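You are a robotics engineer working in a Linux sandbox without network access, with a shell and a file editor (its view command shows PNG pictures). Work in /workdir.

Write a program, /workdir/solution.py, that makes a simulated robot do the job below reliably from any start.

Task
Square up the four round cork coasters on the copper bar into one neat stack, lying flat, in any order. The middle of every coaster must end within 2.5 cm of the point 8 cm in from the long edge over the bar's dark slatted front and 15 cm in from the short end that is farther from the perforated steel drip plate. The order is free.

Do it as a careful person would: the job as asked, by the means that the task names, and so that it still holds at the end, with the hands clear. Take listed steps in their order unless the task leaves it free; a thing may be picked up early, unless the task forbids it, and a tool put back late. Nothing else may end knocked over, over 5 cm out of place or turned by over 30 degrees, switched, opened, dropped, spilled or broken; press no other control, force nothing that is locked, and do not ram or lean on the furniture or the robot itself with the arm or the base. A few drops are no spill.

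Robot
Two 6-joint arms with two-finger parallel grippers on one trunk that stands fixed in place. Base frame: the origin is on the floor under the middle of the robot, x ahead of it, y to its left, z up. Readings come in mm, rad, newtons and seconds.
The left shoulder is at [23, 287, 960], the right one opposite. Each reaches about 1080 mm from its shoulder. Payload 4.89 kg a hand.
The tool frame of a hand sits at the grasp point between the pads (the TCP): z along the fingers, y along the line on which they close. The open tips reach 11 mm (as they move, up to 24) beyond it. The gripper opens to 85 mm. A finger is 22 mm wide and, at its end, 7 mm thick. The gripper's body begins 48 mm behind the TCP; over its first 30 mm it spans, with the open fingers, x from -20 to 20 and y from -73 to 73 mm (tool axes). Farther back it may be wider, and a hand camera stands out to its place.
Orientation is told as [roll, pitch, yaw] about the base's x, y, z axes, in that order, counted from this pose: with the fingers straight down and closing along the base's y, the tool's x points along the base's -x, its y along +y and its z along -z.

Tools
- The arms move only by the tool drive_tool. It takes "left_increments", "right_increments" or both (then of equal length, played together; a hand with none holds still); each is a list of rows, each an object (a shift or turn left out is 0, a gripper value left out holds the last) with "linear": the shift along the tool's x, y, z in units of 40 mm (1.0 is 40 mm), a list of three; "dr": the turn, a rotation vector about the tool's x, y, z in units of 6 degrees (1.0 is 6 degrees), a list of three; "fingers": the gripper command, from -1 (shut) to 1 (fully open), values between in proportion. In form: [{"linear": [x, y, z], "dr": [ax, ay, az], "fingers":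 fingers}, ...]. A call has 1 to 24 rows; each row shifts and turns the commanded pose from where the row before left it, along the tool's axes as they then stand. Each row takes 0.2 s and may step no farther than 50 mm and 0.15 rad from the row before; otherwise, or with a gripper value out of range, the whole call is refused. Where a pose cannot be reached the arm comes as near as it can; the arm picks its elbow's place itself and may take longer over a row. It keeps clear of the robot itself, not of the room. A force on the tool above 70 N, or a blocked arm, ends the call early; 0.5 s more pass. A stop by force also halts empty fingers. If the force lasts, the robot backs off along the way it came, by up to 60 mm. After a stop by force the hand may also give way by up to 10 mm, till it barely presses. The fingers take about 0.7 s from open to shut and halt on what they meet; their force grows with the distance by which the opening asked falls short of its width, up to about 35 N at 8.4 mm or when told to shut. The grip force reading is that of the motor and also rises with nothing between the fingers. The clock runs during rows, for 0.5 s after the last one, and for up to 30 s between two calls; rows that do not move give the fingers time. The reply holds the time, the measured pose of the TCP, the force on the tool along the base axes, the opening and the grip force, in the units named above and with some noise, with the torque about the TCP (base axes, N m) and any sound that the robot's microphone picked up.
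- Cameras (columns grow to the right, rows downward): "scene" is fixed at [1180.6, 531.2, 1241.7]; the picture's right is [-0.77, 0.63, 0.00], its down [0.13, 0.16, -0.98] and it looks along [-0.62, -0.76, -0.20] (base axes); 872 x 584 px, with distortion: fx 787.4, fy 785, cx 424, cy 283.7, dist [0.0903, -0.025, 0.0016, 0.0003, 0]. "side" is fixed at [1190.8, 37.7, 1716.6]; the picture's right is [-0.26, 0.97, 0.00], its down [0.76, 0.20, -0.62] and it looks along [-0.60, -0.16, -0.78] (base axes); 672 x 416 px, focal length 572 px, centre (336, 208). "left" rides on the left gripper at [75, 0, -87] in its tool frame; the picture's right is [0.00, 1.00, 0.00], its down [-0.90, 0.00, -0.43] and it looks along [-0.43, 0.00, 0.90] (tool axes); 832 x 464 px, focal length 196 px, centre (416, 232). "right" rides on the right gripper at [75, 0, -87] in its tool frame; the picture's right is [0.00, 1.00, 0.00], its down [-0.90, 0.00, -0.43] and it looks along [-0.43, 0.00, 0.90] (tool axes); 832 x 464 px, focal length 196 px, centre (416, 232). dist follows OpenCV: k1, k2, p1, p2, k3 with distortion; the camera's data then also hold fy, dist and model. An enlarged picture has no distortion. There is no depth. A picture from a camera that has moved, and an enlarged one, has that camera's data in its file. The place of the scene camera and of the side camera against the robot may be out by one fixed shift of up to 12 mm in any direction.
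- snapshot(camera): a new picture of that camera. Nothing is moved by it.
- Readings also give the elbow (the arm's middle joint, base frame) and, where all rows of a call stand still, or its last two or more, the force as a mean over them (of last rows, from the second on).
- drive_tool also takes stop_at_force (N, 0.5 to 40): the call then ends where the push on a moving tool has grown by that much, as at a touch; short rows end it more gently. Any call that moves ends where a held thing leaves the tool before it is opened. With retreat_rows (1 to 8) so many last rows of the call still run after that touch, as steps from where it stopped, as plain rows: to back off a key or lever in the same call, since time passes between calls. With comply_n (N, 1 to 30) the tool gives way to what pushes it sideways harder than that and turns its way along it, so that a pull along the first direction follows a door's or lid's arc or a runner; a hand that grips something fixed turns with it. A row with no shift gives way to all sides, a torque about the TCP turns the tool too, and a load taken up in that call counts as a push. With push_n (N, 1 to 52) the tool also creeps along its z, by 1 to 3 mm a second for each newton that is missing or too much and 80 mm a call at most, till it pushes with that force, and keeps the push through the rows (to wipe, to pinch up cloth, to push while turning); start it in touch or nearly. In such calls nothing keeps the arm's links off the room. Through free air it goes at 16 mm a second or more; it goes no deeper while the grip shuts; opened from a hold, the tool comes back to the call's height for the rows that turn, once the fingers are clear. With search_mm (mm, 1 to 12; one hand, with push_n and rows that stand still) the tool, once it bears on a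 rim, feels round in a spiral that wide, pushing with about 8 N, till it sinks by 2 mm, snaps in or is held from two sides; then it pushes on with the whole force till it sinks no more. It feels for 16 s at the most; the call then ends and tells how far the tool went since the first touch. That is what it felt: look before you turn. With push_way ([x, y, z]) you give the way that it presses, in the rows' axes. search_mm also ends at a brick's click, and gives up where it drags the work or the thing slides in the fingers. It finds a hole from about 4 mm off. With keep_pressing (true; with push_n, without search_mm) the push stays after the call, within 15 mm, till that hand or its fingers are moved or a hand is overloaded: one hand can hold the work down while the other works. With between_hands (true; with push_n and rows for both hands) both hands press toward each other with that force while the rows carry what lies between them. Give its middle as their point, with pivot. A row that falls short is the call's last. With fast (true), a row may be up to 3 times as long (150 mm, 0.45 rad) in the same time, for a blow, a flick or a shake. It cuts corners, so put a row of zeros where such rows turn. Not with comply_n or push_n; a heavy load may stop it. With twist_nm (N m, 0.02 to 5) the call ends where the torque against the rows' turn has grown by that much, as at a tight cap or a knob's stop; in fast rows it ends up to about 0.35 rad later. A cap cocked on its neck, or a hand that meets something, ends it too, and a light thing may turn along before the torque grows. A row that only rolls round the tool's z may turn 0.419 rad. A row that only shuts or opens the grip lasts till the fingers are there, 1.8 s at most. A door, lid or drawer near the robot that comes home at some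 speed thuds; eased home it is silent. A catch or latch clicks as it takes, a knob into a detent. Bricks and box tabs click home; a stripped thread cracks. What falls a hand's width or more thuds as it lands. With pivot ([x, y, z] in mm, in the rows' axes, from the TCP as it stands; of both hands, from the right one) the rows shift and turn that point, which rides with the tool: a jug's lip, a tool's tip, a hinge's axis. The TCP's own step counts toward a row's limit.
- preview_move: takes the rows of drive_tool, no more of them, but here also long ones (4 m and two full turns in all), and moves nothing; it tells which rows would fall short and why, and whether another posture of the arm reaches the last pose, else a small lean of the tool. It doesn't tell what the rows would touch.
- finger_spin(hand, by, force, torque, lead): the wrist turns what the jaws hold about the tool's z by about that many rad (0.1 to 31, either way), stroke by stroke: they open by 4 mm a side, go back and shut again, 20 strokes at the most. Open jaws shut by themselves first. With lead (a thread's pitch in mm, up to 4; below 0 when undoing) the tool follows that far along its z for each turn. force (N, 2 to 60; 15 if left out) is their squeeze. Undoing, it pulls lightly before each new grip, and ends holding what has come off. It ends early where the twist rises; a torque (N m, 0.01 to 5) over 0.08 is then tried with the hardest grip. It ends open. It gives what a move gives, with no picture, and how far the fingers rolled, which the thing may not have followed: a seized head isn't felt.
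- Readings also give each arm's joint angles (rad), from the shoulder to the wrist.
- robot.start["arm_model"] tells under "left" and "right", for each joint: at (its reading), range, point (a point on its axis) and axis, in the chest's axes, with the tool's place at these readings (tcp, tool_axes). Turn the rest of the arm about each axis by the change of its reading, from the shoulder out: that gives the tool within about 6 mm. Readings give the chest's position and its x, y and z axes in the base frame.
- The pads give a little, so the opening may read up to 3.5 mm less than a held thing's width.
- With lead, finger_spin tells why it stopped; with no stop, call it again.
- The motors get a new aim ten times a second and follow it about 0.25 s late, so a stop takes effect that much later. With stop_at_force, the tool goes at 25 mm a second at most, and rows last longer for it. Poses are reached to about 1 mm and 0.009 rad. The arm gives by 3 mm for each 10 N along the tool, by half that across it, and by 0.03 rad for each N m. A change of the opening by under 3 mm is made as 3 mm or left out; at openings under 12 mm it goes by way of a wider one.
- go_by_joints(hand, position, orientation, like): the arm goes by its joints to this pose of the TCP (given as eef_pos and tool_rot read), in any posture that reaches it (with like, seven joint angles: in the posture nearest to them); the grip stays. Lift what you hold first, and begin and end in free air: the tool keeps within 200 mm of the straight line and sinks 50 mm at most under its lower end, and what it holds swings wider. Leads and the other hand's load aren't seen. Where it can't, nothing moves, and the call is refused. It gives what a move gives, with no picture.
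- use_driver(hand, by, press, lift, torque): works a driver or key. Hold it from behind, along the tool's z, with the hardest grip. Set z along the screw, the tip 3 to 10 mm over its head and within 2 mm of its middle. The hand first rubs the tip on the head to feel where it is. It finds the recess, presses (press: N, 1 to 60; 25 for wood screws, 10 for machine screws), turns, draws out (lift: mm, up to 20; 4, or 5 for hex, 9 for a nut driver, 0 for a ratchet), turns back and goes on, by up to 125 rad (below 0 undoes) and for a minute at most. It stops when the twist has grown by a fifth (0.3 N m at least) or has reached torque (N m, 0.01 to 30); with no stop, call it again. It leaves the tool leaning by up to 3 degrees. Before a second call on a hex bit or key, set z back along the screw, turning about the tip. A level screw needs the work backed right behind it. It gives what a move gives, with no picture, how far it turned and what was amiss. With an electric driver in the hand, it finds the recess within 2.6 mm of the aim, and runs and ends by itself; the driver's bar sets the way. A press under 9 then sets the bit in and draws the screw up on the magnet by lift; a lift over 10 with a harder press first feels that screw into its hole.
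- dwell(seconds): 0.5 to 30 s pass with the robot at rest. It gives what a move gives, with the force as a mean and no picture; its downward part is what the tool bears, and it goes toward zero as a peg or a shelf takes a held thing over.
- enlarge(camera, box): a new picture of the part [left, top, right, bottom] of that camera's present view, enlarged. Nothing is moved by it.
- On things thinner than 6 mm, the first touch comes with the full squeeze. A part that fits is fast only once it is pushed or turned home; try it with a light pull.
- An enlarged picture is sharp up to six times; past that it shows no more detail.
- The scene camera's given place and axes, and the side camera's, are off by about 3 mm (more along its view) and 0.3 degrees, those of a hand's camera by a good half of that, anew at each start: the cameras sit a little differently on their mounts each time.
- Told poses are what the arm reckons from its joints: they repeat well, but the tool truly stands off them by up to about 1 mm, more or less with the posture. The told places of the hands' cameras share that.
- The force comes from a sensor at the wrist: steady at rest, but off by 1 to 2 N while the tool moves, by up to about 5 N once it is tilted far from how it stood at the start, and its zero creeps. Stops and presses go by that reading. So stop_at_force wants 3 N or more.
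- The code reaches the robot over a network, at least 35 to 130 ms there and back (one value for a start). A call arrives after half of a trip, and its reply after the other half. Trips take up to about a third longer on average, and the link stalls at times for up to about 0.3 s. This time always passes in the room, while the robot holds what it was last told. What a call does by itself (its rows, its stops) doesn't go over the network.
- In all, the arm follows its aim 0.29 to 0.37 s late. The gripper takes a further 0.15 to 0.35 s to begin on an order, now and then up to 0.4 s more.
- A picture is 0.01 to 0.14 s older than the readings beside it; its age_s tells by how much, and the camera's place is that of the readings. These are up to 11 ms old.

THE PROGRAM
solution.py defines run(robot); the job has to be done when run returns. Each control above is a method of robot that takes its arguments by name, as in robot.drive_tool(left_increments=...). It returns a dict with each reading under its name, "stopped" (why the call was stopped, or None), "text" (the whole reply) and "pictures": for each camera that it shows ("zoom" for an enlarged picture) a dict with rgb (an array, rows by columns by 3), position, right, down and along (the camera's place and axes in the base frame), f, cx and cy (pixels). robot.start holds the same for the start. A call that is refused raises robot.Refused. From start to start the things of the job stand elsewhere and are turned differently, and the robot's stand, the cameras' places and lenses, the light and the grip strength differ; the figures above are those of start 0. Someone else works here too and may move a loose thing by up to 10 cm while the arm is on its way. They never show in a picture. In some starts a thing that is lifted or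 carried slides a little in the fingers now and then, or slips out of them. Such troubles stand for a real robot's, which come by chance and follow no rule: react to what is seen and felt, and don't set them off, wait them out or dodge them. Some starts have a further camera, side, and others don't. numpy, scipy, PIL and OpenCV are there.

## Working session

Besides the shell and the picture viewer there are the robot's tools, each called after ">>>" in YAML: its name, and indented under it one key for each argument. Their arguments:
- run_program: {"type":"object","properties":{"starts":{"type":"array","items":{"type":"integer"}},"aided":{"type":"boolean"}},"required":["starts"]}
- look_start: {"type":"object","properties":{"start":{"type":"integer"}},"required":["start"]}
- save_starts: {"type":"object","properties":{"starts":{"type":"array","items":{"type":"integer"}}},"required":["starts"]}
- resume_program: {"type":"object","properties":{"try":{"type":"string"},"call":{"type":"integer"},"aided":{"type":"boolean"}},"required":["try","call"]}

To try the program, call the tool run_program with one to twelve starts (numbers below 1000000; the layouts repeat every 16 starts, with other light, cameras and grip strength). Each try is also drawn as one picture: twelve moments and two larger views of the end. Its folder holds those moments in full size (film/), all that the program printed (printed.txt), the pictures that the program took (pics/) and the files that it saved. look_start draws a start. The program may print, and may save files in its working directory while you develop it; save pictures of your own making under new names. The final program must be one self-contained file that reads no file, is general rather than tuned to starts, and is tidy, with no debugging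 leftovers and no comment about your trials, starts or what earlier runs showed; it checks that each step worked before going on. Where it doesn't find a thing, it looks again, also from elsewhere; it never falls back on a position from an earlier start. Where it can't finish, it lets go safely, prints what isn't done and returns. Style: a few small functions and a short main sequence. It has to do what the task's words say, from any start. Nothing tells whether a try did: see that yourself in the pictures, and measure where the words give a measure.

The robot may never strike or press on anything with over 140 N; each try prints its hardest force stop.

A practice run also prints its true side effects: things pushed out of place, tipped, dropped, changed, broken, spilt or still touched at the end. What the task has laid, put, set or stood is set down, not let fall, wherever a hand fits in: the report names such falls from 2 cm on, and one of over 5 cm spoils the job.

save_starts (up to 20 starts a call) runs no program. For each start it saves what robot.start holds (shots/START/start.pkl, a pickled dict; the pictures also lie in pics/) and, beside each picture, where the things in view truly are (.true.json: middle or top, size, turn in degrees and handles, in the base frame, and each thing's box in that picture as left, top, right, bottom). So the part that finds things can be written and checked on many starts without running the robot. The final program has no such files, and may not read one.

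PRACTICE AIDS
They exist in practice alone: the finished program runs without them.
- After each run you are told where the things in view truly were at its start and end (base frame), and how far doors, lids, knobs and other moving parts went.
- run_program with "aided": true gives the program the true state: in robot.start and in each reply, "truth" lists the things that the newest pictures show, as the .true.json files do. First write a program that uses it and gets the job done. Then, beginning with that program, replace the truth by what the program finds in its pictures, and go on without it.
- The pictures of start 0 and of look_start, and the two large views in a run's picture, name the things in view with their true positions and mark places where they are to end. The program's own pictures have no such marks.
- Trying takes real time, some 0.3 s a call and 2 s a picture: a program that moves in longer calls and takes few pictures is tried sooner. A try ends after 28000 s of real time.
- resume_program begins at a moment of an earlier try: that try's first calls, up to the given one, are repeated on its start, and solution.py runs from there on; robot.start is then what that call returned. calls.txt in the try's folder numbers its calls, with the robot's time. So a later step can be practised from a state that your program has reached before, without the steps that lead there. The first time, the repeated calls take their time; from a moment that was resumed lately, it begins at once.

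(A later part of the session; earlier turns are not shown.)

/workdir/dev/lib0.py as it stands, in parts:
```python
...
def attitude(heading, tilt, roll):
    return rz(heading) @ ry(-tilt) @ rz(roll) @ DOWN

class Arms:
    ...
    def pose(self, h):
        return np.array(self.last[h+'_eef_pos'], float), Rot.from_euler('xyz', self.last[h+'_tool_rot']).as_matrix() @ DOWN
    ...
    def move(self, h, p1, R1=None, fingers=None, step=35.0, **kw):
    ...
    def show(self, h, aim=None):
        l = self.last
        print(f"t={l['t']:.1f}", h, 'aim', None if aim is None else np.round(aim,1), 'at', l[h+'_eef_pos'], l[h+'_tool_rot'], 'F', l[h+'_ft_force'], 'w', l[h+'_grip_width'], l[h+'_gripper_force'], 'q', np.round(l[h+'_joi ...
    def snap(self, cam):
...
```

View /workdir/runs/002_start0/film.png

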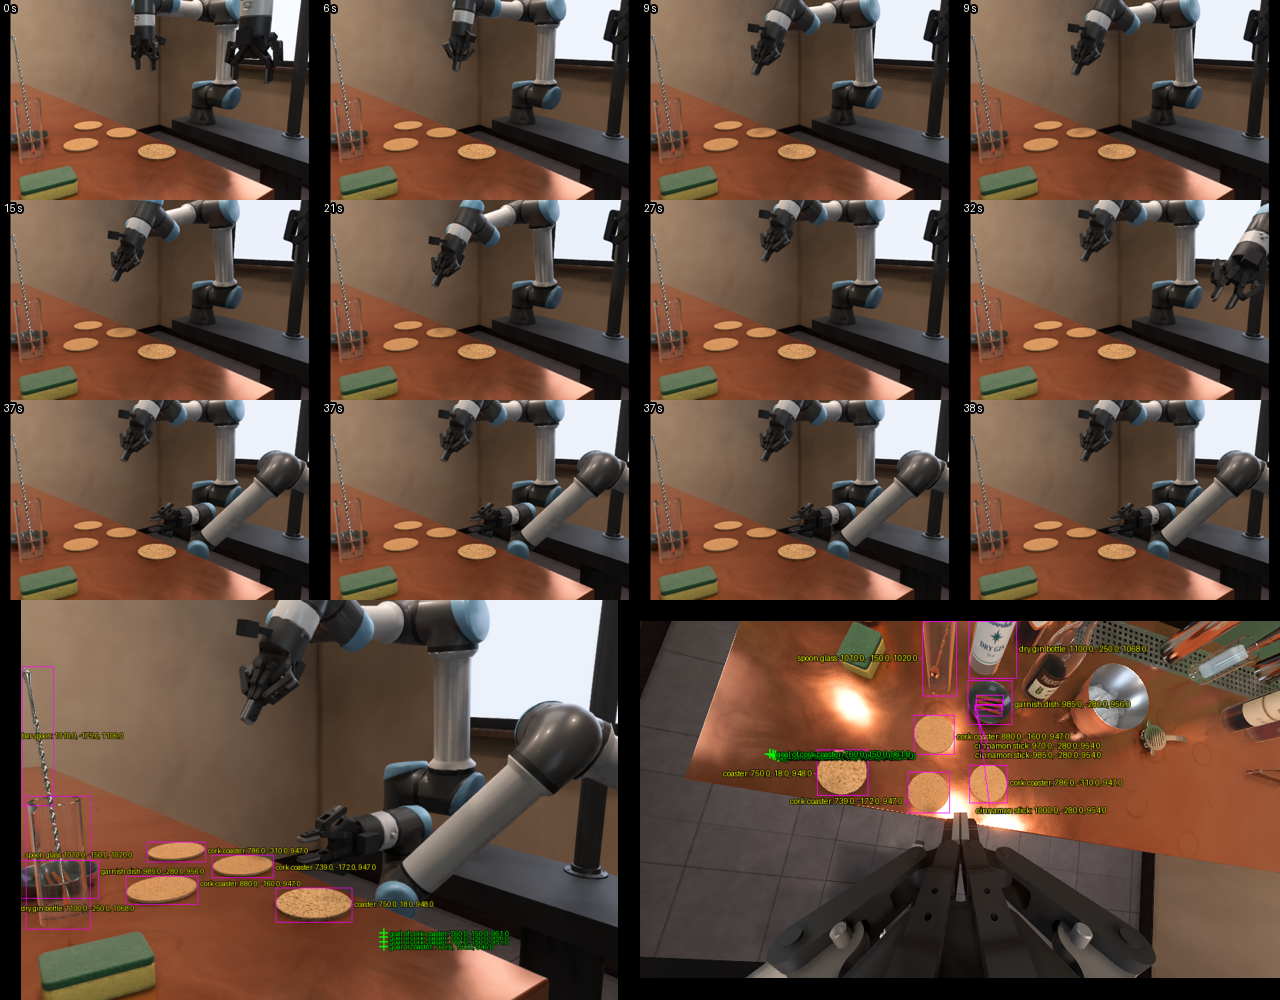

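```bash
cd /workdir/dev; cat > kin.py <<'E'
import pickle, numpy as np
from lib0 import *
from scipy.optimize import least_squares
M = pickle.load(open('/workdir/shots/0/start.pkl','rb'))['arm_model']
J=[0,1,3,4,5,6]
def fk(h,q,pts=False):
    m=M[h]; R=np.eye(3); t=np.zeros(3); P=[]
    for j,v in zip(J,q):
        r=Rot.from_rotvec(np.array(m['axis'][j])*(v-m['at'][j])).as_matrix(); p=np.array(m['point'][j])
        P.append(R@p+t+[0,0,960])
        t=R@(p-r@p)+t; R=R@r
    out=R@np.array(m['tcp'])+t+[0,0,960], R@np.array(m['tool_axes']).T
    return out+(P,) if pts else out
def ik(h,p,R,q0):
    def f(q):
        a,b=fk(h,q); return np.r_[(a-p)/300, Rot.from_matrix(b@R.T).as_rotvec()]
    rg=np.array([M[h]['range'][j] for j in J])
    s=least_squares(f,np.clip(q0,rg[:,0]+1e-3,rg[:,1]-1e-3),bounds=(rg[:,0],rg[:,1]))
    return s.x, np.linalg.norm(s.fun)*300
if __name__=='__main__':
    np.set_printoptions(precision=2,suppress=True,linewidth=150)
    for tilt in (35,45):
      for x,y in [(690,-400),(690,0),(690,250),(780,250),(830,250),(900,-400),(995,-81),(1040,-60),(1000,100)]:
        az=np.degrees(np.arctan2(y+420,x-60))
        for dz in (0,150):
            R=attitude(az-25,tilt,180)
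            q,e=ik('right',np.array([x,y,950.+dz])-24*R[:,2],R,np.array([np.radians(az)-.15,.6,1.2,2.3,1.6,-2.8]))
            print(tilt,x,y,dz,q,round(e,1),end=' | ')
        print()
    for x,y in [(600,-350),(660,-350),(710,-350),(600,-100),(710,-100),(600,100),(710,100),(600,250),(560,400)]:
        R=attitude(0,90,90); q,e=ik('left',np.array([x,y,950.]),R,np.array([.56,.72,2.1,4.4,2.1,1.57])); print(x,y,q,round(e,1),np.round(fk('left',q,True)[2][3]))
E
python3 kin.py
cat > e1.py <<'E'
def run(robot):
    a = Arms(robot)
    a.move('left', [600, 330, 1200])
    a.move('right', [600,-280,1150], attitude(0, 10, 90), fingers=-1)
    R = attitude(-15, 40, 180)
    a.move('right', [760,-200,1150], R)
    a.snap('right')
    tip = 24*R[:,2]
    c = np.array([739,-172,950.])
    a.move('right', c-tip+[0,0,60], R)
    a.snap('right')
    a.move('right', c-tip+[0,0,20], R)
    a.move('right', c-tip+[0,0,-5], R, step=2, stop_at_force=4)
    print(a.last['text'])
    a.last = robot.dwell(seconds=0.5); a.show('right')
    p,_ = a.pose('right')
    a.move('right', p+[0,0,-1])
    a.snap('right'); a.snap('scene')
    robot.enlarge(camera='scene', box=[200,200,500,420])
    p,_ = a.pose('right')
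    a.move('right', p+[-20,0,0], step=8)
    a.snap('right')
    p,_ = a.pose('right')
    a.move('right', p+[-20,0,0], step=8)
    a.snap('right')
    p,_ = a.pose('right')
    a.move('right', p+[0,0,80])
    a.snap('right')
    a.move('right', [760,-350,1150], attitude(-25, 40, 180))
    a.snap('right')
    a.move('left', [560, 200, 1100], attitude(0,45,45), fingers=-0.3)
    H = attitude(0,90,90)
    a.move('left', [560, 100, 1000], H)
    a.move('left', [600, -172, 949], H)
    a.snap('left')
    a.move('left', [650, -172, 949], H, step=10)
    a.snap('left'); a.snap('scene')
    robot.enlarge(camera='scene', box=[250,280,550,480])
E
cat lib0.py e1.py > ../solution.py
```

```text
35 690 -400 0 [-0.11  0.24  2.06  2.89  1.74 -2.9 ] 0.0 | 35 690 -400 150 [-0.11  0.05  1.84  2.48  1.74 -2.9 ] 0.0 | 
35 690 0 0 [ 0.47  0.49  1.68  2.76  1.75 -2.87] 0.0 | 35 690 0 150 [ 0.47  0.35  1.47  2.41  1.75 -2.87] 0.0 | 
35 690 250 0 [ 0.73  0.85  1.06  2.49  1.77 -2.85] 0.0 | 35 690 250 150 [ 0.73  0.77  0.8   2.16  1.77 -2.85] 0.0 | 
35 780 250 0 [ 0.67  1.04  0.69  2.31  1.77 -2.85] 0.0 | 35 780 250 150 [ 0.67  1.08  0.22  1.88  1.77 -2.85] 0.0 | 
35 830 250 0 [ 0.64  1.22  0.34  2.13  1.77 -2.84] 0.0 | 35 830 250 150 [ 0.63  1.2   0.03  1.86  1.76 -2.86] 24.3 | 
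35 900 -400 0 [-0.08  0.66  1.39  2.64  1.76 -2.86] 0.0 | 35 900 -400 150 [-0.08  0.55  1.18  2.31  1.76 -2.86] 0.0 | 
35 995 -81 0 [ 0.27  1.08  0.61  2.27  1.77 -2.85] 0.0 | 35 995 -81 150 [ 0.27  1.18  0.03  1.8   1.77 -2.85] 4.5 | 
35 1040 -60 0 [ 0.27  1.37  0.03  2.    1.77 -2.85] 9.9 | 35 1040 -60 150 [ 0.26  1.21  0.03  1.91  1.75 -2.87] 42.4 | 
35 1000 100 0 [ 0.42  1.39  0.03  2.06  1.75 -2.86] 35.4 | 35 1000 100 150 [ 0.41  1.23  0.03  1.96  1.74 -2.88] 66.2 | 
45 690 -400 0 [-0.09  0.29  2.15  3.2   1.79 -2.91] 0.0 | 45 690 -400 150 [-0.09  0.04  1.96  2.77  1.79 -2.91] 0.0 | 
45 690 0 0 [ 0.49  0.52  1.78  3.05  1.81 -2.89] 0.0 | 45 690 0 150 [ 0.49  0.33  1.61  2.7   1.81 -2.89] 0.0 | 
45 690 250 0 [ 0.74  0.84  1.19  2.78  1.82 -2.88] 0.0 | 45 690 250 150 [ 0.74  0.72  1.    2.47  1.82 -2.88] 0.0 | 
45 780 250 0 [ 0.68  1.01  0.87  2.63  1.83 -2.87] 0.0 | 45 780 250 150 [ 0.68  0.93  0.63  2.31  1.83 -2.87] 0.0 | 
45 830 250 0 [ 0.65  1.13  0.62  2.5   1.83 -2.87] 0.0 | 45 830 250 150 [ 0.65  1.15  0.2   2.1   1.83 -2.87] 0.0 | 
45 900 -400 0 [-0.06  0.67  1.5   2.93  1.82 -2.89] 0.0 | 45 900 -400 150 [-0.06  0.52  1.33  2.61  1.82 -2.89] 0.0 | 
45 995 -81 0 [ 0.28  1.04  0.8   2.59  1.83 -2.87] 0.0 | 45 995 -81 150 [ 0.28  0.98  0.54  2.26  1.83 -2.87] 0.0 | 
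45 1040 -60 0 [ 0.29  1.24  0.39  2.39  1.83 -2.87] 0.0 | 45 1040 -60 150 [ 0.28  1.24  0.03  2.05  1.82 -2.88] 15.5 | 
45 1000 100 0 [ 0.44  1.43  0.03  2.23  1.82 -2.88] 12.8 | 45 1000 100 150 [ 0.43  1.26  0.03  2.11  1.8  -2.89] 40.4 | 
600 -350 [1.04 1.69 0.03 3.28 2.6  1.58] 3.6 [ 466. -281.  852.]
660 -350 [0.97 1.68 0.03 3.23 2.5  1.61] 20.5 [ 513. -252.  860.]
710 -350 [0.91 1.67 0.03 3.19 2.42 1.63] 37.5 [ 551. -227.  866.]
600 -100 [0.83 1.04 1.51 4.12 2.4  1.57] 0.0 [451. -14. 850.]
710 -100 [0.7  1.13 1.28 3.98 2.27 1.57] 0.0 [550.  -3. 850.]
600 100 [0.51 0.88 2.03 4.48 2.08 1.57] 0.0 [420. 211. 850.]
710 100 [0.4  0.94 1.79 4.3  1.97 1.57] 0.0 [518. 217. 850.]
600 250 [0.12 0.85 2.3  4.72 1.69 1.57] 0.0 [373. 376. 850.]
560 400 [-0.43  0.74  2.54  4.76  1.14  1.53] 32.9 [272. 511. 885.]
```

>>> run_program:
  starts: [0]
  aided: true

```text
start 0: the program ran to its end; ended at 36 s after 29 calls; force stops 0; side effects: none; picture: runs/003_start0/film.png
truly, at the start (base frame, mm): coaster middle [750.0, 18.0, 948.0], turned 65.0 degrees; copper bar top top [1010.0, -625.0, 945.0], turned -90.0 degrees; cork coaster middle [739.0, -172.0, 947.0], turned 3.0 degrees; cork coaster middle [786.0, -310.0, 947.0], turned -65.0 degrees; cork coaster middle [880.0, -160.0, 947.0], turned -90.0 degrees; cinnamon stick middle [970.0, -280.0, 954.0], turned -93.0 degrees
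truly, at the end (base frame, mm): coaster middle [750.0, 18.0, 948.0], turned 65.0 degrees; cork coaster middle [755.0, -122.0, 947.0], turned 2.0 degrees; cork coaster middle [786.0, -310.0, 947.0], turned -65.0 degrees; cork coaster middle [880.0, -160.0, 947.0], turned -90.0 degrees; cinnamon stick middle [970.0, -280.0, 954.0], turned -93.0 degrees; cinnamon stick middle [985.0, -280.0, 954.0], turned -90.0 degrees; garnish dish middle [985.0, -280.0, 956.0], turned -90.0 degrees; bar spoon middle [1010.0, -175.0, 1106.0], turned -90.0 degrees; pimento dram bottle stopper middle [1070.0, -405.0, 1135.0], turned -75.0 degrees; cinnamon stick middle [1000.0, -280.0, 954.0], turned -87.0 degrees; pimento dram bottle middle [1070.0, -405.0, 1040.0], turned -75.0 degrees; spoon glass middle [1010.0, -150.0, 1020.0], turned -90.0 degrees; dry gin bottle stopper middle [1100.0, -250.0, 1190.0], turned -80.0 degrees; dry gin bottle middle [1100.0, -250.0, 1068.0], turned -80.0 degrees; ice cube middle [1009.0, -567.0, 962.0], turned 156.0 degrees; ice cube middle [1050.0, -543.0, 962.0], turned 95.0 degrees
  0.    1.78  2.86  1.92 -2.7 ] None []
   truth [([750.0, 18.0, 948.0], 0), ([755.0, -122.0, 947.0], 0), ([786.0, -310.0, 947.0], 0), ([880.0, -160.0, 947.0], 0)]
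   truth [([750.0, 18.0, 948.0], 0), ([755.0, -122.0, 947.0], 0), ([786.0, -310.0, 947.0], 0), ([880.0, -160.0, 947.0], 0)]
t=19.1 right aim [ 703.9 -168.3  970.4] at [704.6, -168.5, 970.3] [0.003, 0.7, 2.882] F [3.9, -0.5, 4.4] w 0.0 27.2 q [ 0.3   0.42  0.    1.84  2.88  1.92 -2.7 ] None []
   truth [([750.0, 18.0, 948.0], 0), ([755.0, -122.0, 947.0], 0), ([786.0, -310.0, 947.0], 0), ([880.0, -160.0, 947.0], 0)]
t=20.7 right aim [ 684.6 -168.5  970.3] at [684.8, -168.1, 970.3] [0.004, 0.698, 2.883] F [3.8, -0.5, 3.8] w 0.0 26.9 q [ 0.31  0.39  0.    1.89  2.89  1.93 -2.69] None []
   truth [([750.0, 18.0, 948.0], 0), ([755.0, -122.0, 947.0], 0), ([786.0, -310.0, 947.0], 0), ([880.0, -160.0, 947.0], 0)]
t=22.3 right aim [ 684.8 -168.1 1050.3] at [684.6, -168.3, 1049.5] [0.005, 0.696, 2.883] F [2.3, -0.4, 1.4] w 0.0 27.0 q [ 0.31  0.28  0.    1.8   2.69  1.93 -2.69] None []
   truth [([750.0, 18.0, 948.0], 0), ([755.0, -122.0, 947.0], 0), ([786.0, -310.0, 947.0], 0), ([880.0, -160.0, 947.0], 0)]
t=24.6 right aim [ 760. -350. 1150.] at [759.7, -350.2, 1149.2] [0.0, 0.698, 2.705] F [2.5, -0.9, 1.9] w 0.0 27.5 q [ 0.    0.24  0.    1.59  2.48  1.85 -2.8 ] None []
   truth [([750.0, 18.0, 948.0], 0), ([755.0, -122.0, 947.0], 0), ([786.0, -310.0, 947.0], 0), ([880.0, -160.0, 947.0], 0)]
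t=27.8 left aim [ 560.  200. 1100.] at [560.1, 200.4, 1099.9] [-0.618, -0.524, 0.958] F [-0.6, 1.1, -1.6] w 29.7 0.2 q [ 0.24 -0.11  0.    2.16  2.82  1.74  0.96] None []
t=30.6 left aim [ 560.  100. 1000.] at [559.7, 100.1, 999.9] [-1.567, 0.003, 1.569] F [-2.1, 2.0, -3.0] w 29.7 0.0 q [0.56 0.72 0.   2.14 4.44 2.13 1.58] None []
t=33.0 left aim [ 600. -172.  949.] at [599.8, -172.2, 948.1] [-1.572, -0.005, 1.576] F [-2.2, 1.8, -2.8] w 29.7 0.0 q [0.9  1.14 0.   1.26 3.98 2.48 1.56] None []
   truth [([750.0, 18.0, 948.0], 0), ([755.0, -122.0, 947.0], 0), ([786.0, -310.0, 947.0], 0), ([880.0, -160.0, 947.0], 0)]
t=35.2 left aim [ 650. -172.  949.] at [650.1, -171.6, 949.3] [-1.572, -0.003, 1.566] F [-2.6, 2.1, -3.3] w 29.7 0.0 q [0.84 1.18 0.   1.17 3.92 2.41 1.56] None []
   truth [([750.0, 18.0, 948.0], 0), ([755.0, -122.0, 947.0], 0), ([786.0, -310.0, 947.0], 0), ([880.0, -160.0, 947.0], 0)]
   truth [([750.0, 18.0, 948.0], 0), ([755.0, -122.0, 947.0], 0), ([786.0, -310.0, 947.0], 0), ([880.0, -160.0, 947.0], 0)]
```

```bash
cd /workdir/runs/003_start0; ls pics | grep png | tr '\n' ' '; cut -c1-200 printed.txt | head -40| grep -v -E '^(left_|chest|t:)'; cat calls.txt | cut -c1-120 | head -20
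cat > /workdir/dev/mont.py <<'E'
import sys
from PIL import Image
def mont(files,out,cols=2,W=832):
    ims=[Image.open(f).convert('RGB') for f in files]
    ims=[i.resize((W,int(i.height*W/i.width)),Image.LANCZOS) for i in ims]
    H=max(i.height for i in ims); rows=(len(ims)+cols-1)//cols
    m=Image.new('RGB',(W*cols,H*rows))
    for k,i in enumerate(ims): m.paste(i,((k%cols)*W,(k//cols)*H))
    m.save(out)
if __name__=='__main__': mont(sys.argv[4:],sys.argv[1],int(sys.argv[2]),int(sys.argv[3]))
E
python3 /workdir/dev/mont.py /tmp/m.png 2 832 $(ls pics/*right.png | sed -n '2,3p;7p') $(ls pics/*zoom.png) $(ls pics/*left.png | tail -1)
```

```text
000_left.png 000_right.png 000_scene.png 000_side.png 005_right.png 007_right.png 014_right.png 015_scene.png 016_zoom.png 018_right.png 020_right.png 022_right.png 025_right.png 030_left.png 032_left.png 033_scene.png 034_zoom.png t=2.0 left aim [ 600.  330. 1200.] at [599.4, 329.9, 1199.7] [-0.002, 0.0, 0.0] F [-0.3, -0.2, 0.1] w 85.3 0.1 q [-0.08  0.1   0.    1.32  1.42  1.57 -0.08] None []
t=5.6 right aim [ 600. -280. 1150.] at [599.9, -279.5, 1150.5] [-0.176, -0.002, 1.571] F [0.8, 0.6, 0.6] w 0.0 26.8 q [ 0.01  0.02  0.    1.58  1.78  1.57 -1.56] None []
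t=8.9 right aim [ 760. -200. 1150.] at [759.7, -199.9, 1149.5] [0.007, 0.695, 2.885] F [1.6, -1.2, 1.2] w 0.0 26.6 q [ 0.22  0.31  0.    1.48  2.43  1.88 -2.76] None []
   truth [([750.0, 18.0, 948.0], 0), ([739.0, -172.0, 947.0], 0), ([786.0, -310.0, 947.0], 0), ([880.0, -160.0, 947.0], 0)]
t=10.6 right aim [ 724.1 -168.  1028.4] at [724.6, -167.8, 1028.1] [-0.005, 0.7, 2.876] F [2.5, -0.9, 2.2] w 0.0 26.7 q [ 0.29  0.38  0.    1.73  2.73  1.91 -2.7 ] None []
   truth [([750.0, 18.0, 948.0], 0), ([739.0, -172.0, 947.0], 0), ([786.0, -310.0, 947.0], 0), ([880.0, -160.0, 947.0], 0)]
t=12.0 right aim [ 724.1 -168.   988.4] at [724.4, -168.1, 988.5] [-0.005, 0.7, 2.876] F [2.2, -0.2, 2.1] w 0.0 27.4 q [ 0.29  0.43  0.    1.77  2.82  1.91 -2.7 ] None []
t=15.1 right aim [ 724.1 -168.   963.4] at [724.0, -168.3, 970.5] [0.005, 0.696, 2.883] F [3.0, -0.5, 3.5] w 0.0 27.2 q [ 0.29  0.46  0.    1.78  2.86  1.92 -2.7 ] stopped in row 12 (right hand): the 
right_eef_pos: [724.0, -168.3, 970.5]
right_tool_rot: [0.005, 0.696, 2.883]
right_ft_force: [3.0, -0.5, 3.5]
right_torque: [0.1, 0.5, -0.06]
right_grip_width: 0.0
right_gripper_force: 27.2
right_joint angles: [0.288, 0.457, 0.0, 1.784, 2.859, 1.915, -2.704]
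right_elbow: [237.9, -359.8, 1340.9]
right joints allow a turn about the tool's z of: [5.76, -0.349]
stopped in row 12 (right hand): the force on the tool changed by as much as was asked; the commanded pose now lies on the row's line, as far along as the tool got
t=16.2 right aim None at [723.9, -168.3, 970.5] [0.005, 0.696, 2.883] F [2.9, -0.5, 2.7] w 0.0 27.0 q [ 0.29  0.46  0.    1.78  2.86  1.92 -2.7 ] None []
t=17.2 right aim [ 723.9 -168.3  969.5] at [723.9, -168.3, 970.4] [0.004, 0.698, 2.883] F [2.9, -0.6, 5.0] w 0.0 26.8 q [ 0.29  0.46  0.    1.78  2.86  1.92 -2.7 ] None []
   truth [([750.0, 18.0, 948.0], 0), ([755.0, -122.0, 947.0], 0), ([786.0, -310.0, 947.0], 0), ([880.0, -160.0, 947.0], 0)]
   truth [([750.0, 18.0, 948.0], 0), ([755.0, -122.0, 947.0], 0), ([786.0, -310.0, 947.0], 0), ([880.0, -160.0, 947.0], 0)]
t=19.1 right aim [ 703.9 -168.3  970.4] at [704.6, -168.5, 970.3] [0.003, 0.7, 2.882] F [3.9, -0.5, 4.4] w 0.0 27.2 q [ 0.3   0.42  0.    1.84  2.88  1.92 -2.7 ] None []
   truth [([750.0, 18.0, 948.0], 0), ([755.0, -122.0, 947.0], 0), ([786.0, -310.0, 947.0], 0), ([880.0, -160.0, 947.0], 0)]
t=20.7 right aim [ 684.6 -168.5  970.3] at [684.8, -168.1, 970.3] [0.004, 0.698, 2.883] F [3.8, -0.5, 3.8] w 0.0 26.9 q [ 0.31  0.39  0.    1.89  2.89  1.93 -2.69] None []
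   truth [([750.0, 18.0, 948.0], 0), ([755.0, -122.0, 947.0], 0), ([786.0, -310.0, 947.0], 0), ([880.0, -160.0, 947.0], 0)]
t=22.3 right aim [ 684.8 -168.1 1050.3] at [684.6, -168.3, 1049.5] [0.005, 0.696, 2.883] F [2.3, -0.4, 1.4] w 0.0 27.0 q [ 0.31  0.28  0.    1.8   2.69  1.93 -2.69] None []
   truth [([750.0, 18.0, 948.0], 0), ([755.0, -122.0, 947.0], 0), ([786.0, -310.0, 947.0], 0), ([880.0, -160.0, 947.0], 0)]
t=24.6 right aim [ 760. -350. 1150.] at [759.7, -350.2, 1149.2] [0.0, 0.698, 2.705] F [2.5, -0.9, 1.9] w 0.0 27.5 q [ 0.    0.24  0.    1.59  2.48  1.85 -2.8 ] None []
1 2.0 s drive_tool
2 5.6 s drive_tool
3 8.9 s drive_tool
4 9.0 s snapshot
5 10.6 s drive_tool
6 10.7 s snapshot
7 12.0 s drive_tool
8 15.1 s drive_tool
9 16.2 s dwell
10 17.2 s drive_tool
11 17.4 s snapshot
12 17.5 s snapshot
13 17.7 s enlarge
14 19.1 s drive_tool
15 19.2 s snapshot
16 20.7 s drive_tool
17 20.8 s snapshot
18 22.3 s drive_tool
19 22.4 s snapshot
20 24.6 s drive_tool
```

View /tmp/m.png

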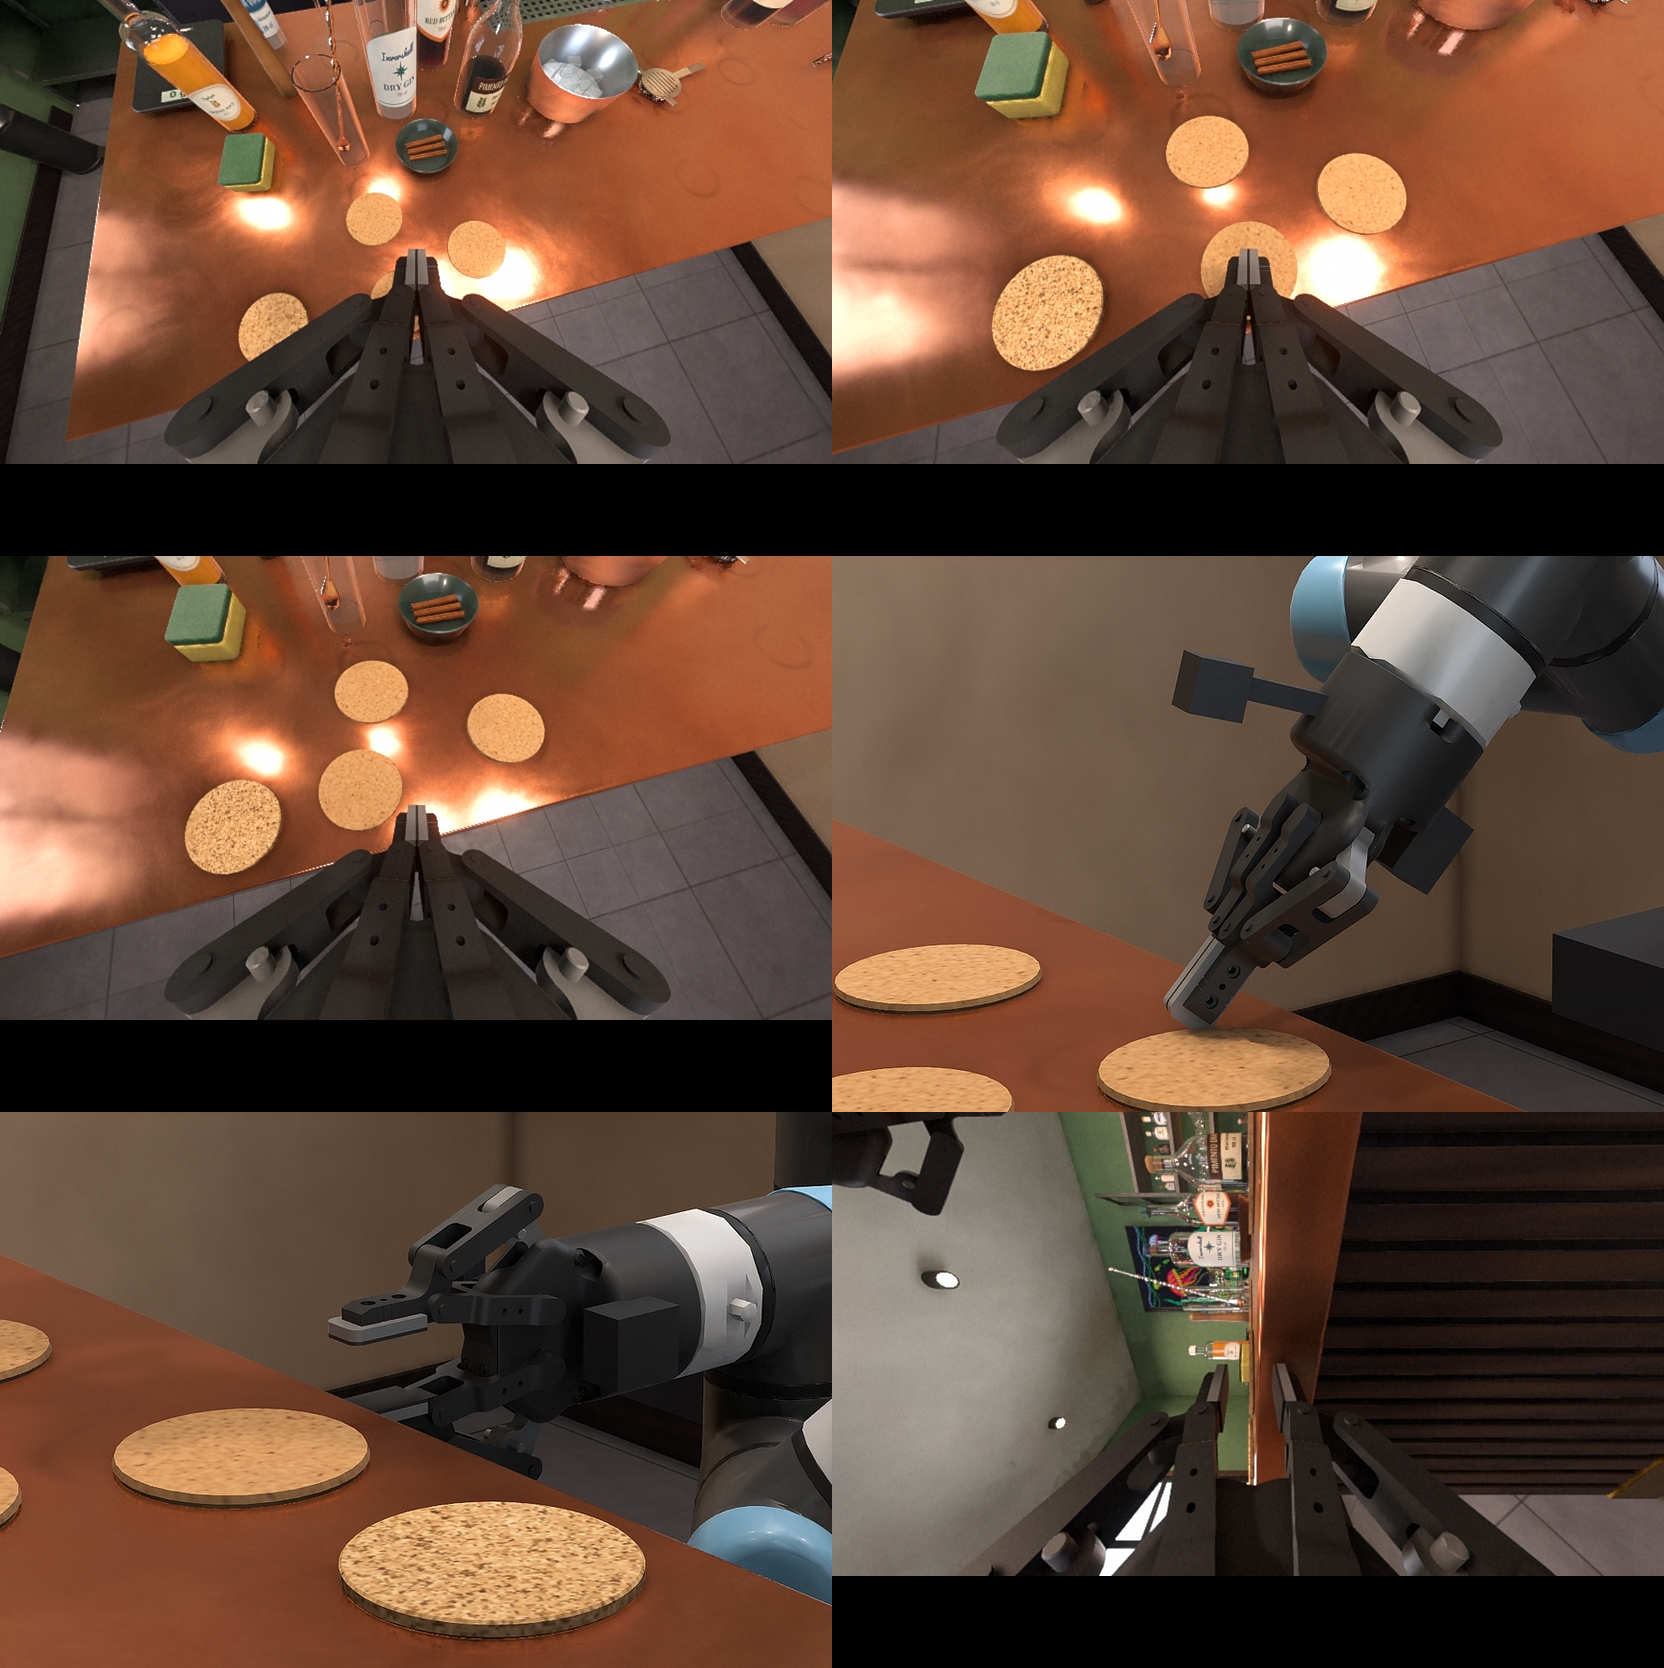

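```bash
cd /workdir/dev; cat > lib1.py <<'E'
import pickle
import numpy as np
from scipy.spatial.transform import Rotation as Rot

DOWN = np.diag([-1.0, 1.0, -1.0])
def rz(d): return Rot.from_euler('z', d, degrees=True).as_matrix()
def ry(d): return Rot.from_euler('y', d, degrees=True).as_matrix()
def attitude(heading, tilt, roll):
    return rz(heading) @ ry(-tilt) @ rz(roll) @ DOWN

class Hand:
    n = 0
    def __init__(self, robot, name):
        self.robot, self.name, self.last = robot, name, robot.start
        self.p, self.R = self.measured()
    def measured(self):
        h = self.name
        return np.array(self.last[h+'_eef_pos'], float), Rot.from_euler('xyz', self.last[h+'_tool_rot']).as_matrix() @ DOWN
    def move(self, p1, R1=None, fingers=None, step=35.0, **kw):
        p1 = np.array(p1, float); p0, R0 = self.p, self.R
        R1 = R0 if R1 is None else R1
        rv = Rot.from_matrix(R0.T @ R1).as_rotvec()
        n = int(max(1, np.ceil(np.linalg.norm(p1-p0)/step), np.ceil(np.linalg.norm(rv)/0.12)))
        rows = []
        for i in range(n):
            R = R0 @ Rot.from_rotvec(rv*i/n).as_matrix()
            rows.append({'linear': (R.T @ (p1-p0)/n/40).tolist(), 'dr': (np.degrees(rv)/n/6).tolist()})
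            if fingers is not None: rows[-1]['fingers'] = fingers
        for i in range(0, len(rows), 24):
            self.last = self.robot.drive_tool(**{self.name+'_increments': rows[i:i+24]}, **kw)
            if self.last['stopped']: break
        self.p, self.R = p1, R1
        p, R = self.measured()
        if self.last['stopped']:
            u = (p1-p0)/np.linalg.norm(p1-p0); self.p = p0 + u*((p-p0)@u)
        elif 'out of reach' in self.last['text']:
            print(self.last['text'].splitlines()[-4:]); self.p, self.R = p, R
        self.show(p1)
        return self.last
    def shift(self, d, **kw): return self.move(self.p+np.array(d), **kw)
    def grip(self, f):
        self.last = self.robot.drive_tool(**{self.name+'_increments': [{'fingers': f}]})
        self.show()
    def show(self, aim=None):
        l = self.last; h = self.name
        print(f"t={l['t']:.1f}", h[0], None if aim is None else np.round(aim,1), 'at', l[h+'_eef_pos'], l[h+'_tool_rot'], 'F', l[h+'_ft_force'], 'w', l[h+'_grip_width'], l[h+'_gripper_force'], (l['stopped'] or '')[:18])
    def snap(self, cam=None, box=None):
        cam = cam or self.name
        r = self.robot.snapshot(camera=cam) if box is None else self.robot.enlarge(camera=cam, box=box)
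        Hand.n += 1
        tr = r['truth']; tr = tr['things'] if isinstance(tr, dict) else tr
        pickle.dump({'truth': tr, 'pic': dict(r['pictures'][cam if box is None else 'zoom'])}, open(f'snap{Hand.n:02d}_{cam}.pkl','wb'))
        cs = [t for t in tr if 'coaster' in t['name']]
        print('   truth', [(*t['centre'], t['tilt']) for t in cs])
        return [np.array(t['centre']) for t in cs]
E
cat > e2.py <<'E'
def slant(xy):
    return attitude(np.degrees(np.arctan2(xy[1]+420, xy[0]-60))-22, 40, 180)
def tipoff(R): return 24*R[:,2] - 11*R[:,0]
def look(r, xy):
    R = slant(xy); h = R[:,2].copy(); h[2] = 0; h /= np.linalg.norm(h)
    r.move(np.array([*xy, 945+170]) - 115*h, R)
    return r.snap()
def drag(r, xy, goal):
    for _ in range(3):
        R = slant(xy)
        r.move(np.array([*xy, 1010])-tipoff(R), R)
        r.move(np.array([*xy, 962])-tipoff(R), R)
        r.move(np.array([*xy, 940])-tipoff(R), R, step=2, stop_at_force=4)
        cs = r.snap()
        c = min(cs, key=lambda c: np.linalg.norm(c[:2]-xy))[:2]
        if np.linalg.norm(c-xy) < 10: break
        r.shift([0,0,40]); xy = c
    r.shift([0,0,-1.5])
    r.shift([*(goal-c)*0.5, 0], step=12); r.snap()
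    r.shift([*(goal-c)*0.5, 0], step=12); r.snap()
    r.shift([0,0,10], step=5); r.shift([0,0,60])
def run(robot):
    l, r = Hand(robot,'left'), Hand(robot,'right')
    l.move([600, 330, 1200])
    r.move([600,-280,1150], attitude(0, 10, 90), fingers=-1)
    look(r, [800,-150])
    drag(r, np.array([750.,18]), np.array([732.,150]))
    cs = look(r, [760,0])
    c = min(cs, key=lambda c: np.linalg.norm(c[:2]-[739,-172]))[:2]
    drag(r, c, np.array([698.,35]))
    cs = look(r, [720,90])
    c = min(cs, key=lambda c: np.linalg.norm(c[:2]-[698,35]))[:2]
    s = min(cs, key=lambda c: np.linalg.norm(c[:2]-[732,150]))[:2]
    l.move([560, 300, 1100], attitude(0,45,45), fingers=-0.4)
    H = attitude(0,90,90)
    l.move([590, 200, 970], H)
    l.move([600, c[1], 948.5], H)
    l.move([680-6-24, c[1], 948.5], step=5, stop_at_force=6)
    r.snap()
    l.grip(-1); r.snap()
    l.shift([0,0,10], step=5); r.snap(); r.snap(box=[316,140,516,260])
    l.shift([0,s[1]-c[1],0], step=15); r.snap()
    l.shift([0,0,-4], step=2); r.snap(box=[300,140,500,260]); r.snap('scene')
    l.grip(-0.6); r.snap()
    l.shift([-35,0,0], step=10); l.shift([0,0,3]); l.grip(-1)
    cs = r.snap()
    l.move([s[0]-48-24, s[1], l.p[2]], step=5)
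    r.snap(); r.snap(box=[300,140,500,260])
    l.shift([-50,0,0])
    r.snap(box=[300,140,500,260])
E
cat lib1.py e2.py > ../solution.py
```

```text
(no output)
```

>>> run_program:
  starts: [0]
  aided: true

```text
start 0: the program ran to its end; ended at 68 s after 56 calls; force stops 0; side effects: none; picture: runs/004_start0/film.png
truly, at the start (base frame, mm): coaster middle [750.0, 18.0, 948.0], turned 65.0 degrees; copper bar top top [1010.0, -625.0, 945.0], turned -90.0 degrees; cork coaster middle [739.0, -172.0, 947.0], turned 3.0 degrees; cork coaster middle [786.0, -310.0, 947.0], turned -65.0 degrees; cork coaster middle [880.0, -160.0, 947.0], turned -90.0 degrees; cinnamon stick middle [970.0, -280.0, 954.0], turned -93.0 degrees
truly, at the end (base frame, mm): coaster middle [742.0, 124.0, 948.0], turned 64.0 degrees; copper bar top top [1010.0, -625.0, 945.0], turned -90.0 degrees; cork coaster middle [732.0, -134.0, 947.0], turned 3.0 degrees; cork coaster middle [786.0, -310.0, 947.0], turned -65.0 degrees; cork coaster middle [880.0, -160.0, 947.0], turned -90.0 degrees; sponge middle [1030.0, 30.0, 961.0]
 124.1, 947.8] [-1.574, 0.0, 1.571] F [-2.4, 1.7, -3.4] w 25.7 0.0 
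   truth [(742.0, 124.0, 948.0, 0), (732.0, -134.0, 947.0, 0), (786.0, -310.0, 947.0, 0), (880.0, -160.0, 947.0, 0)]
t=53.6 l None at [649.4, 124.1, 947.7] [-1.574, 0.0, 1.571] F [-2.1, 2.0, -3.1] w 0.0 28.2 
   truth [(742.0, 124.0, 948.0, 0), (732.0, -134.0, 947.0, 0), (786.0, -310.0, 947.0, 0), (880.0, -160.0, 947.0, 0)]
t=54.9 l [650.  124.  958.5] at [649.3, 123.9, 958.1] [-1.574, 0.0, 1.571] F [-2.0, 1.8, -3.5] w 0.0 28.1 
   truth [(742.0, 124.0, 948.0, 0), (732.0, -134.0, 947.0, 0), (786.0, -310.0, 947.0, 0), (880.0, -160.0, 947.0, 0)]
   truth [(742.0, 124.0, 948.0, 0), (732.0, -134.0, 947.0, 0), (786.0, -310.0, 947.0, 0), (880.0, -160.0, 947.0, 0)]
t=56.2 l [650.  124.  958.5] at [649.3, 123.9, 958.0] [-1.574, 0.0, 1.571] F [-2.1, 1.8, -3.6] w 0.0 28.4 
   truth [(742.0, 124.0, 948.0, 0), (732.0, -134.0, 947.0, 0), (786.0, -310.0, 947.0, 0), (880.0, -160.0, 947.0, 0)]
t=57.6 l [650.  124.  954.5] at [649.2, 124.0, 954.2] [-1.574, 0.0, 1.571] F [-1.9, 2.2, -2.9] w 0.0 28.0 
   truth [(742.0, 124.0, 948.0, 0), (732.0, -134.0, 947.0, 0), (786.0, -310.0, 947.0, 0), (880.0, -160.0, 947.0, 0)]
   truth [(742.0, 124.0, 948.0, 0), (732.0, -134.0, 947.0, 0), (786.0, -310.0, 947.0, 0), (880.0, -160.0, 947.0, 0)]
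t=59.2 l None at [649.2, 124.0, 954.1] [-1.574, 0.0, 1.571] F [-2.0, 2.2, -2.9] w 16.7 0.1 
   truth [(742.0, 124.0, 948.0, 0), (732.0, -134.0, 947.0, 0), (786.0, -310.0, 947.0, 0), (880.0, -160.0, 947.0, 0)]
t=61.0 l [615.  124.  954.5] at [614.2, 123.4, 954.3] [-1.574, 0.0, 1.571] F [-1.6, 2.0, -3.4] w 16.7 0.1 
t=62.1 l [615.  124.  957.5] at [614.0, 123.9, 957.1] [-1.574, 0.0, 1.571] F [-1.9, 2.0, -3.1] w 16.7 0.0 
t=63.5 l None at [614.0, 124.0, 957.1] [-1.574, 0.0, 1.571] F [-1.9, 2.0, -3.2] w 0.0 28.2 
   truth [(742.0, 124.0, 948.0, 0), (732.0, -134.0, 947.0, 0), (786.0, -310.0, 947.0, 0), (880.0, -160.0, 947.0, 0)]
t=66.6 l [670.  124.  957.5] at [668.7, 123.8, 957.6] [-1.576, -0.002, 1.573] F [-3.7, 1.8, -0.6] w 0.0 28.4 
   truth [(742.0, 124.0, 948.0, 0), (732.0, -134.0, 947.0, 0), (786.0, -310.0, 947.0, 0), (880.0, -160.0, 947.0, 0)]
   truth [(742.0, 124.0, 948.0, 0), (732.0, -134.0, 947.0, 0), (786.0, -310.0, 947.0, 0), (880.0, -160.0, 947.0, 0)]
t=68.1 l [620.  124.  957.5] at [619.2, 123.4, 957.5] [-1.574, 0.0, 1.571] F [-1.8, 2.1, -3.3] w 0.0 28.0 
   truth [(742.0, 124.0, 948.0, 0), (732.0, -134.0, 947.0, 0), (786.0, -310.0, 947.0, 0), (880.0, -160.0, 947.0, 0)]
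```

```bash
cd /workdir/runs/; cd $(ls | tail -1); pwd; cut -c1-170 printed.txt | sed 's/\.0\b//g'
```

```text
/workdir/runs/004_start0
t=2 l [ 600.  330. 1200.] at [599.4, 329.9, 1199.7] [-0.002, 0, 0] F [-0.3, -0.2, 0.1] w 85.3 0.1 
t=5.6 r [ 600. -280. 1150.] at [599.9, -279.5, 1150.5] [-0.176, -0.002, 1.571] F [0.8, 0.6, 0.6] w 0 26.8 
t=9.3 r [ 685.1 -146.1 1115. ] at [684.4, -145.5, 1115] [-0.003, 0.7, 3.105] F [2, -0.3, 1.8] w 0 26.6 
   truth [(750, 18, 948, 0), (739, -172, 947, 0), (786, -310, 947, 0), (880, -160, 947, 0)]
t=11.4 r [ 743.1   16.7 1035.5] at [742.8, 17.3, 1036.4] [0.005, 0.698, -2.957] F [2.9, 0, 0.7] w 0 26.7 
t=12.6 r [743.1  16.7 987.5] at [742.8, 17.1, 988.3] [0.002, 0.698, -2.958] F [2.9, 0.2, 1.5] w 0 27 
t=15.2 r [743.1  16.7 965.5] at [743, 17.2, 976.2] [0.002, 0.698, -2.958] F [3.3, 0.7, 2.5] w 0 25.3 stopped in row 9 (
   truth [(750, 18, 948, 0), (739, -172, 947, 0), (786, -310, 947, 0), (880, -160, 947, 0)]
t=16.3 r [743.1  16.7 974.7] at [742.9, 17.1, 976.2] [0.002, 0.7, -2.958] F [2.9, 0.2, 5.1] w 0 25.2 
t=18.4 r [734.1  82.7 974.7] at [733.7, 82.9, 976.1] [0.004, 0.7, -2.96] F [3, -2, 5.7] w 0 25.4 
   truth [(747, 71, 948, 0), (739, -172, 947, 0), (786, -310, 947, 0), (880, -160, 947, 0)]
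t=20.5 r [725.1 148.7 974.7] at [723.9, 149, 976] [0.003, 0.698, -2.958] F [2.8, -1.2, 3.2] w 0 24 
   truth [(742, 124, 948, 0), (739, -172, 947, 0), (786, -310, 947, 0), (880, -160, 947, 0)]
t=21.9 r [725.1 148.7 984.7] at [724.2, 149, 984.2] [0.002, 0.696, -2.958] F [2.7, -0.3, -0.1] w 0 26.9 
t=23.3 r [ 725.1  148.7 1044.7] at [724.2, 149, 1045.1] [0.002, 0.696, -2.958] F [2.9, -0.7, 0.8] w 0 27.3 
t=25.3 r [ 646.4  -17.9 1115. ] at [646.2, -17.2, 1115.3] [-0.005, 0.698, -2.986] F [2.5, 0, 1.1] w 0 27.4 
   truth [(742, 124, 948, 0), (739, -172, 947, 0), (786, -310, 947, 0), (880, -160, 947, 0)]
t=27.5 r [ 732.  -171.8 1035.5] at [731, -171.4, 1035.2] [-0.005, 0.698, 3.11] F [3.2, -0.2, 1.4] w 0 27.1 
t=28.7 r [ 732.  -171.8  987.5] at [731.3, -171.7, 987.7] [-0.003, 0.7, 3.11] F [2.4, -0.3, 1.6] w 0 26.6 
t=31.2 r [ 732.  -171.8  965.5] at [731.5, -171.2, 975] [-0.003, 0.7, 3.11] F [3.6, -0.6, 2.5] w 0 24.9 stopped in row 9 (
   truth [(742, 124, 948, 0), (739, -172, 947, 0), (786, -310, 947, 0), (880, -160, 947, 0)]
t=32.4 r [ 732.  -171.8  973.5] at [731.4, -171.2, 975] [-0.004, 0.702, 3.11] F [3.4, -0.6, 5.6] w 0 25.2 
t=35 r [711.5 -68.3 973.5] at [711.2, -68.6, 973] [-0.002, 0.698, 3.11] F [2.4, -1, 0.7] w 0 26.6 
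   truth [(742, 124, 948, 0), (732, -134, 947, 0), (786, -310, 947, 0), (880, -160, 947, 0)]
t=37.8 r [691.   35.2 973.5] at [690.7, 36, 974] [-0.002, 0.698, 3.11] F [2.6, -0.1, 1] w 0 27.1 
   truth [(742, 124, 948, 0), (732, -134, 947, 0), (786, -310, 947, 0), (880, -160, 947, 0)]
t=39.2 r [691.   35.2 983.5] at [691.1, 35.4, 983.6] [-0.003, 0.698, 3.11] F [2.6, -0.6, 1.4] w 0 27.1 
t=40.4 r [ 691.    35.2 1043.5] at [691.5, 35.3, 1043.6] [-0.003, 0.698, 3.11] F [2.5, -0.1, 0.7] w 0 27 
t=42 r [ 609.3   58.9 1115. ] at [608.8, 59.2, 1114.8] [0.001, 0.698, -2.869] F [2.7, 0.3, 0.6] w 0 26.9 
   truth [(742, 124, 948, 0), (732, -134, 947, 0), (786, -310, 947, 0), (880, -160, 947, 0)]
t=45 l [ 560.  300. 1100.] at [559.3, 299.8, 1099.8] [-0.618, -0.52, 0.954] F [-1.1, 0.7, -1.3] w 25.7 0.1 
t=47.8 l [590. 200. 970.] at [589.3, 199.9, 969.8] [-1.574, 0, 1.571] F [-1.9, 2, -3.1] w 25.7 0 
t=49.2 l [600.  124.  948.5] at [599.1, 123.7, 948.5] [-1.576, 0, 1.573] F [-2.2, 1.7, -3.4] w 25.7 0 
t=52 l [650.  124.  948.5] at [649.4, 124.1, 947.8] [-1.574, 0, 1.571] F [-2.4, 1.7, -3.4] w 25.7 0 
   truth [(742, 124, 948, 0), (732, -134, 947, 0), (786, -310, 947, 0), (880, -160, 947, 0)]
t=53.6 l None at [649.4, 124.1, 947.7] [-1.574, 0, 1.571] F [-2.1, 2, -3.1] w 0 28.2 
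   truth [(742, 124, 948, 0), (732, -134, 947, 0), (786, -310, 947, 0), (880, -160, 947, 0)]
t=54.9 l [650.  124.  958.5] at [649.3, 123.9, 958.1] [-1.574, 0, 1.571] F [-2, 1.8, -3.5] w 0 28.1 
   truth [(742, 124, 948, 0), (732, -134, 947, 0), (786, -310, 947, 0), (880, -160, 947, 0)]
   truth [(742, 124, 948, 0), (732, -134, 947, 0), (786, -310, 947, 0), (880, -160, 947, 0)]
t=56.2 l [650.  124.  958.5] at [649.3, 123.9, 958] [-1.574, 0, 1.571] F [-2.1, 1.8, -3.6] w 0 28.4 
   truth [(742, 124, 948, 0), (732, -134, 947, 0), (786, -310, 947, 0), (880, -160, 947, 0)]
t=57.6 l [650.  124.  954.5] at [649.2, 124, 954.2] [-1.574, 0, 1.571] F [-1.9, 2.2, -2.9] w 0 28 
   truth [(742, 124, 948, 0), (732, -134, 947, 0), (786, -310, 947, 0), (880, -160, 947, 0)]
   truth [(742, 124, 948, 0), (732, -134, 947, 0), (786, -310, 947, 0), (880, -160, 947, 0)]
t=59.2 l None at [649.2, 124, 954.1] [-1.574, 0, 1.571] F [-2, 2.2, -2.9] w 16.7 0.1 
   truth [(742, 124, 948, 0), (732, -134, 947, 0), (786, -310, 947, 0), (880, -160, 947, 0)]
t=61 l [615.  124.  954.5] at [614.2, 123.4, 954.3] [-1.574, 0, 1.571] F [-1.6, 2, -3.4] w 16.7 0.1 
t=62.1 l [615.  124.  957.5] at [614, 123.9, 957.1] [-1.574, 0, 1.571] F [-1.9, 2, -3.1] w 16.7 0 
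t=63.5 l None at [614, 124, 957.1] [-1.574, 0, 1.571] F [-1.9, 2, -3.2] w 0 28.2 
   truth [(742, 124, 948, 0), (732, -134, 947, 0), (786, -310, 947, 0), (880, -160, 947, 0)]
t=66.6 l [670.  124.  957.5] at [668.7, 123.8, 957.6] [-1.576, -0.002, 1.573] F [-3.7, 1.8, -0.6] w 0 28.4 
   truth [(742, 124, 948, 0), (732, -134, 947, 0), (786, -310, 947, 0), (880, -160, 947, 0)]
   truth [(742, 124, 948, 0), (732, -134, 947, 0), (786, -310, 947, 0), (880, -160, 947, 0)]
t=68.1 l [620.  124.  957.5] at [619.2, 123.4, 957.5] [-1.574, 0, 1.571] F [-1.8, 2.1, -3.3] w 0 28 
   truth [(742, 124, 948, 0), (732, -134, 947, 0), (786, -310, 947, 0), (880, -160, 947, 0)]
```

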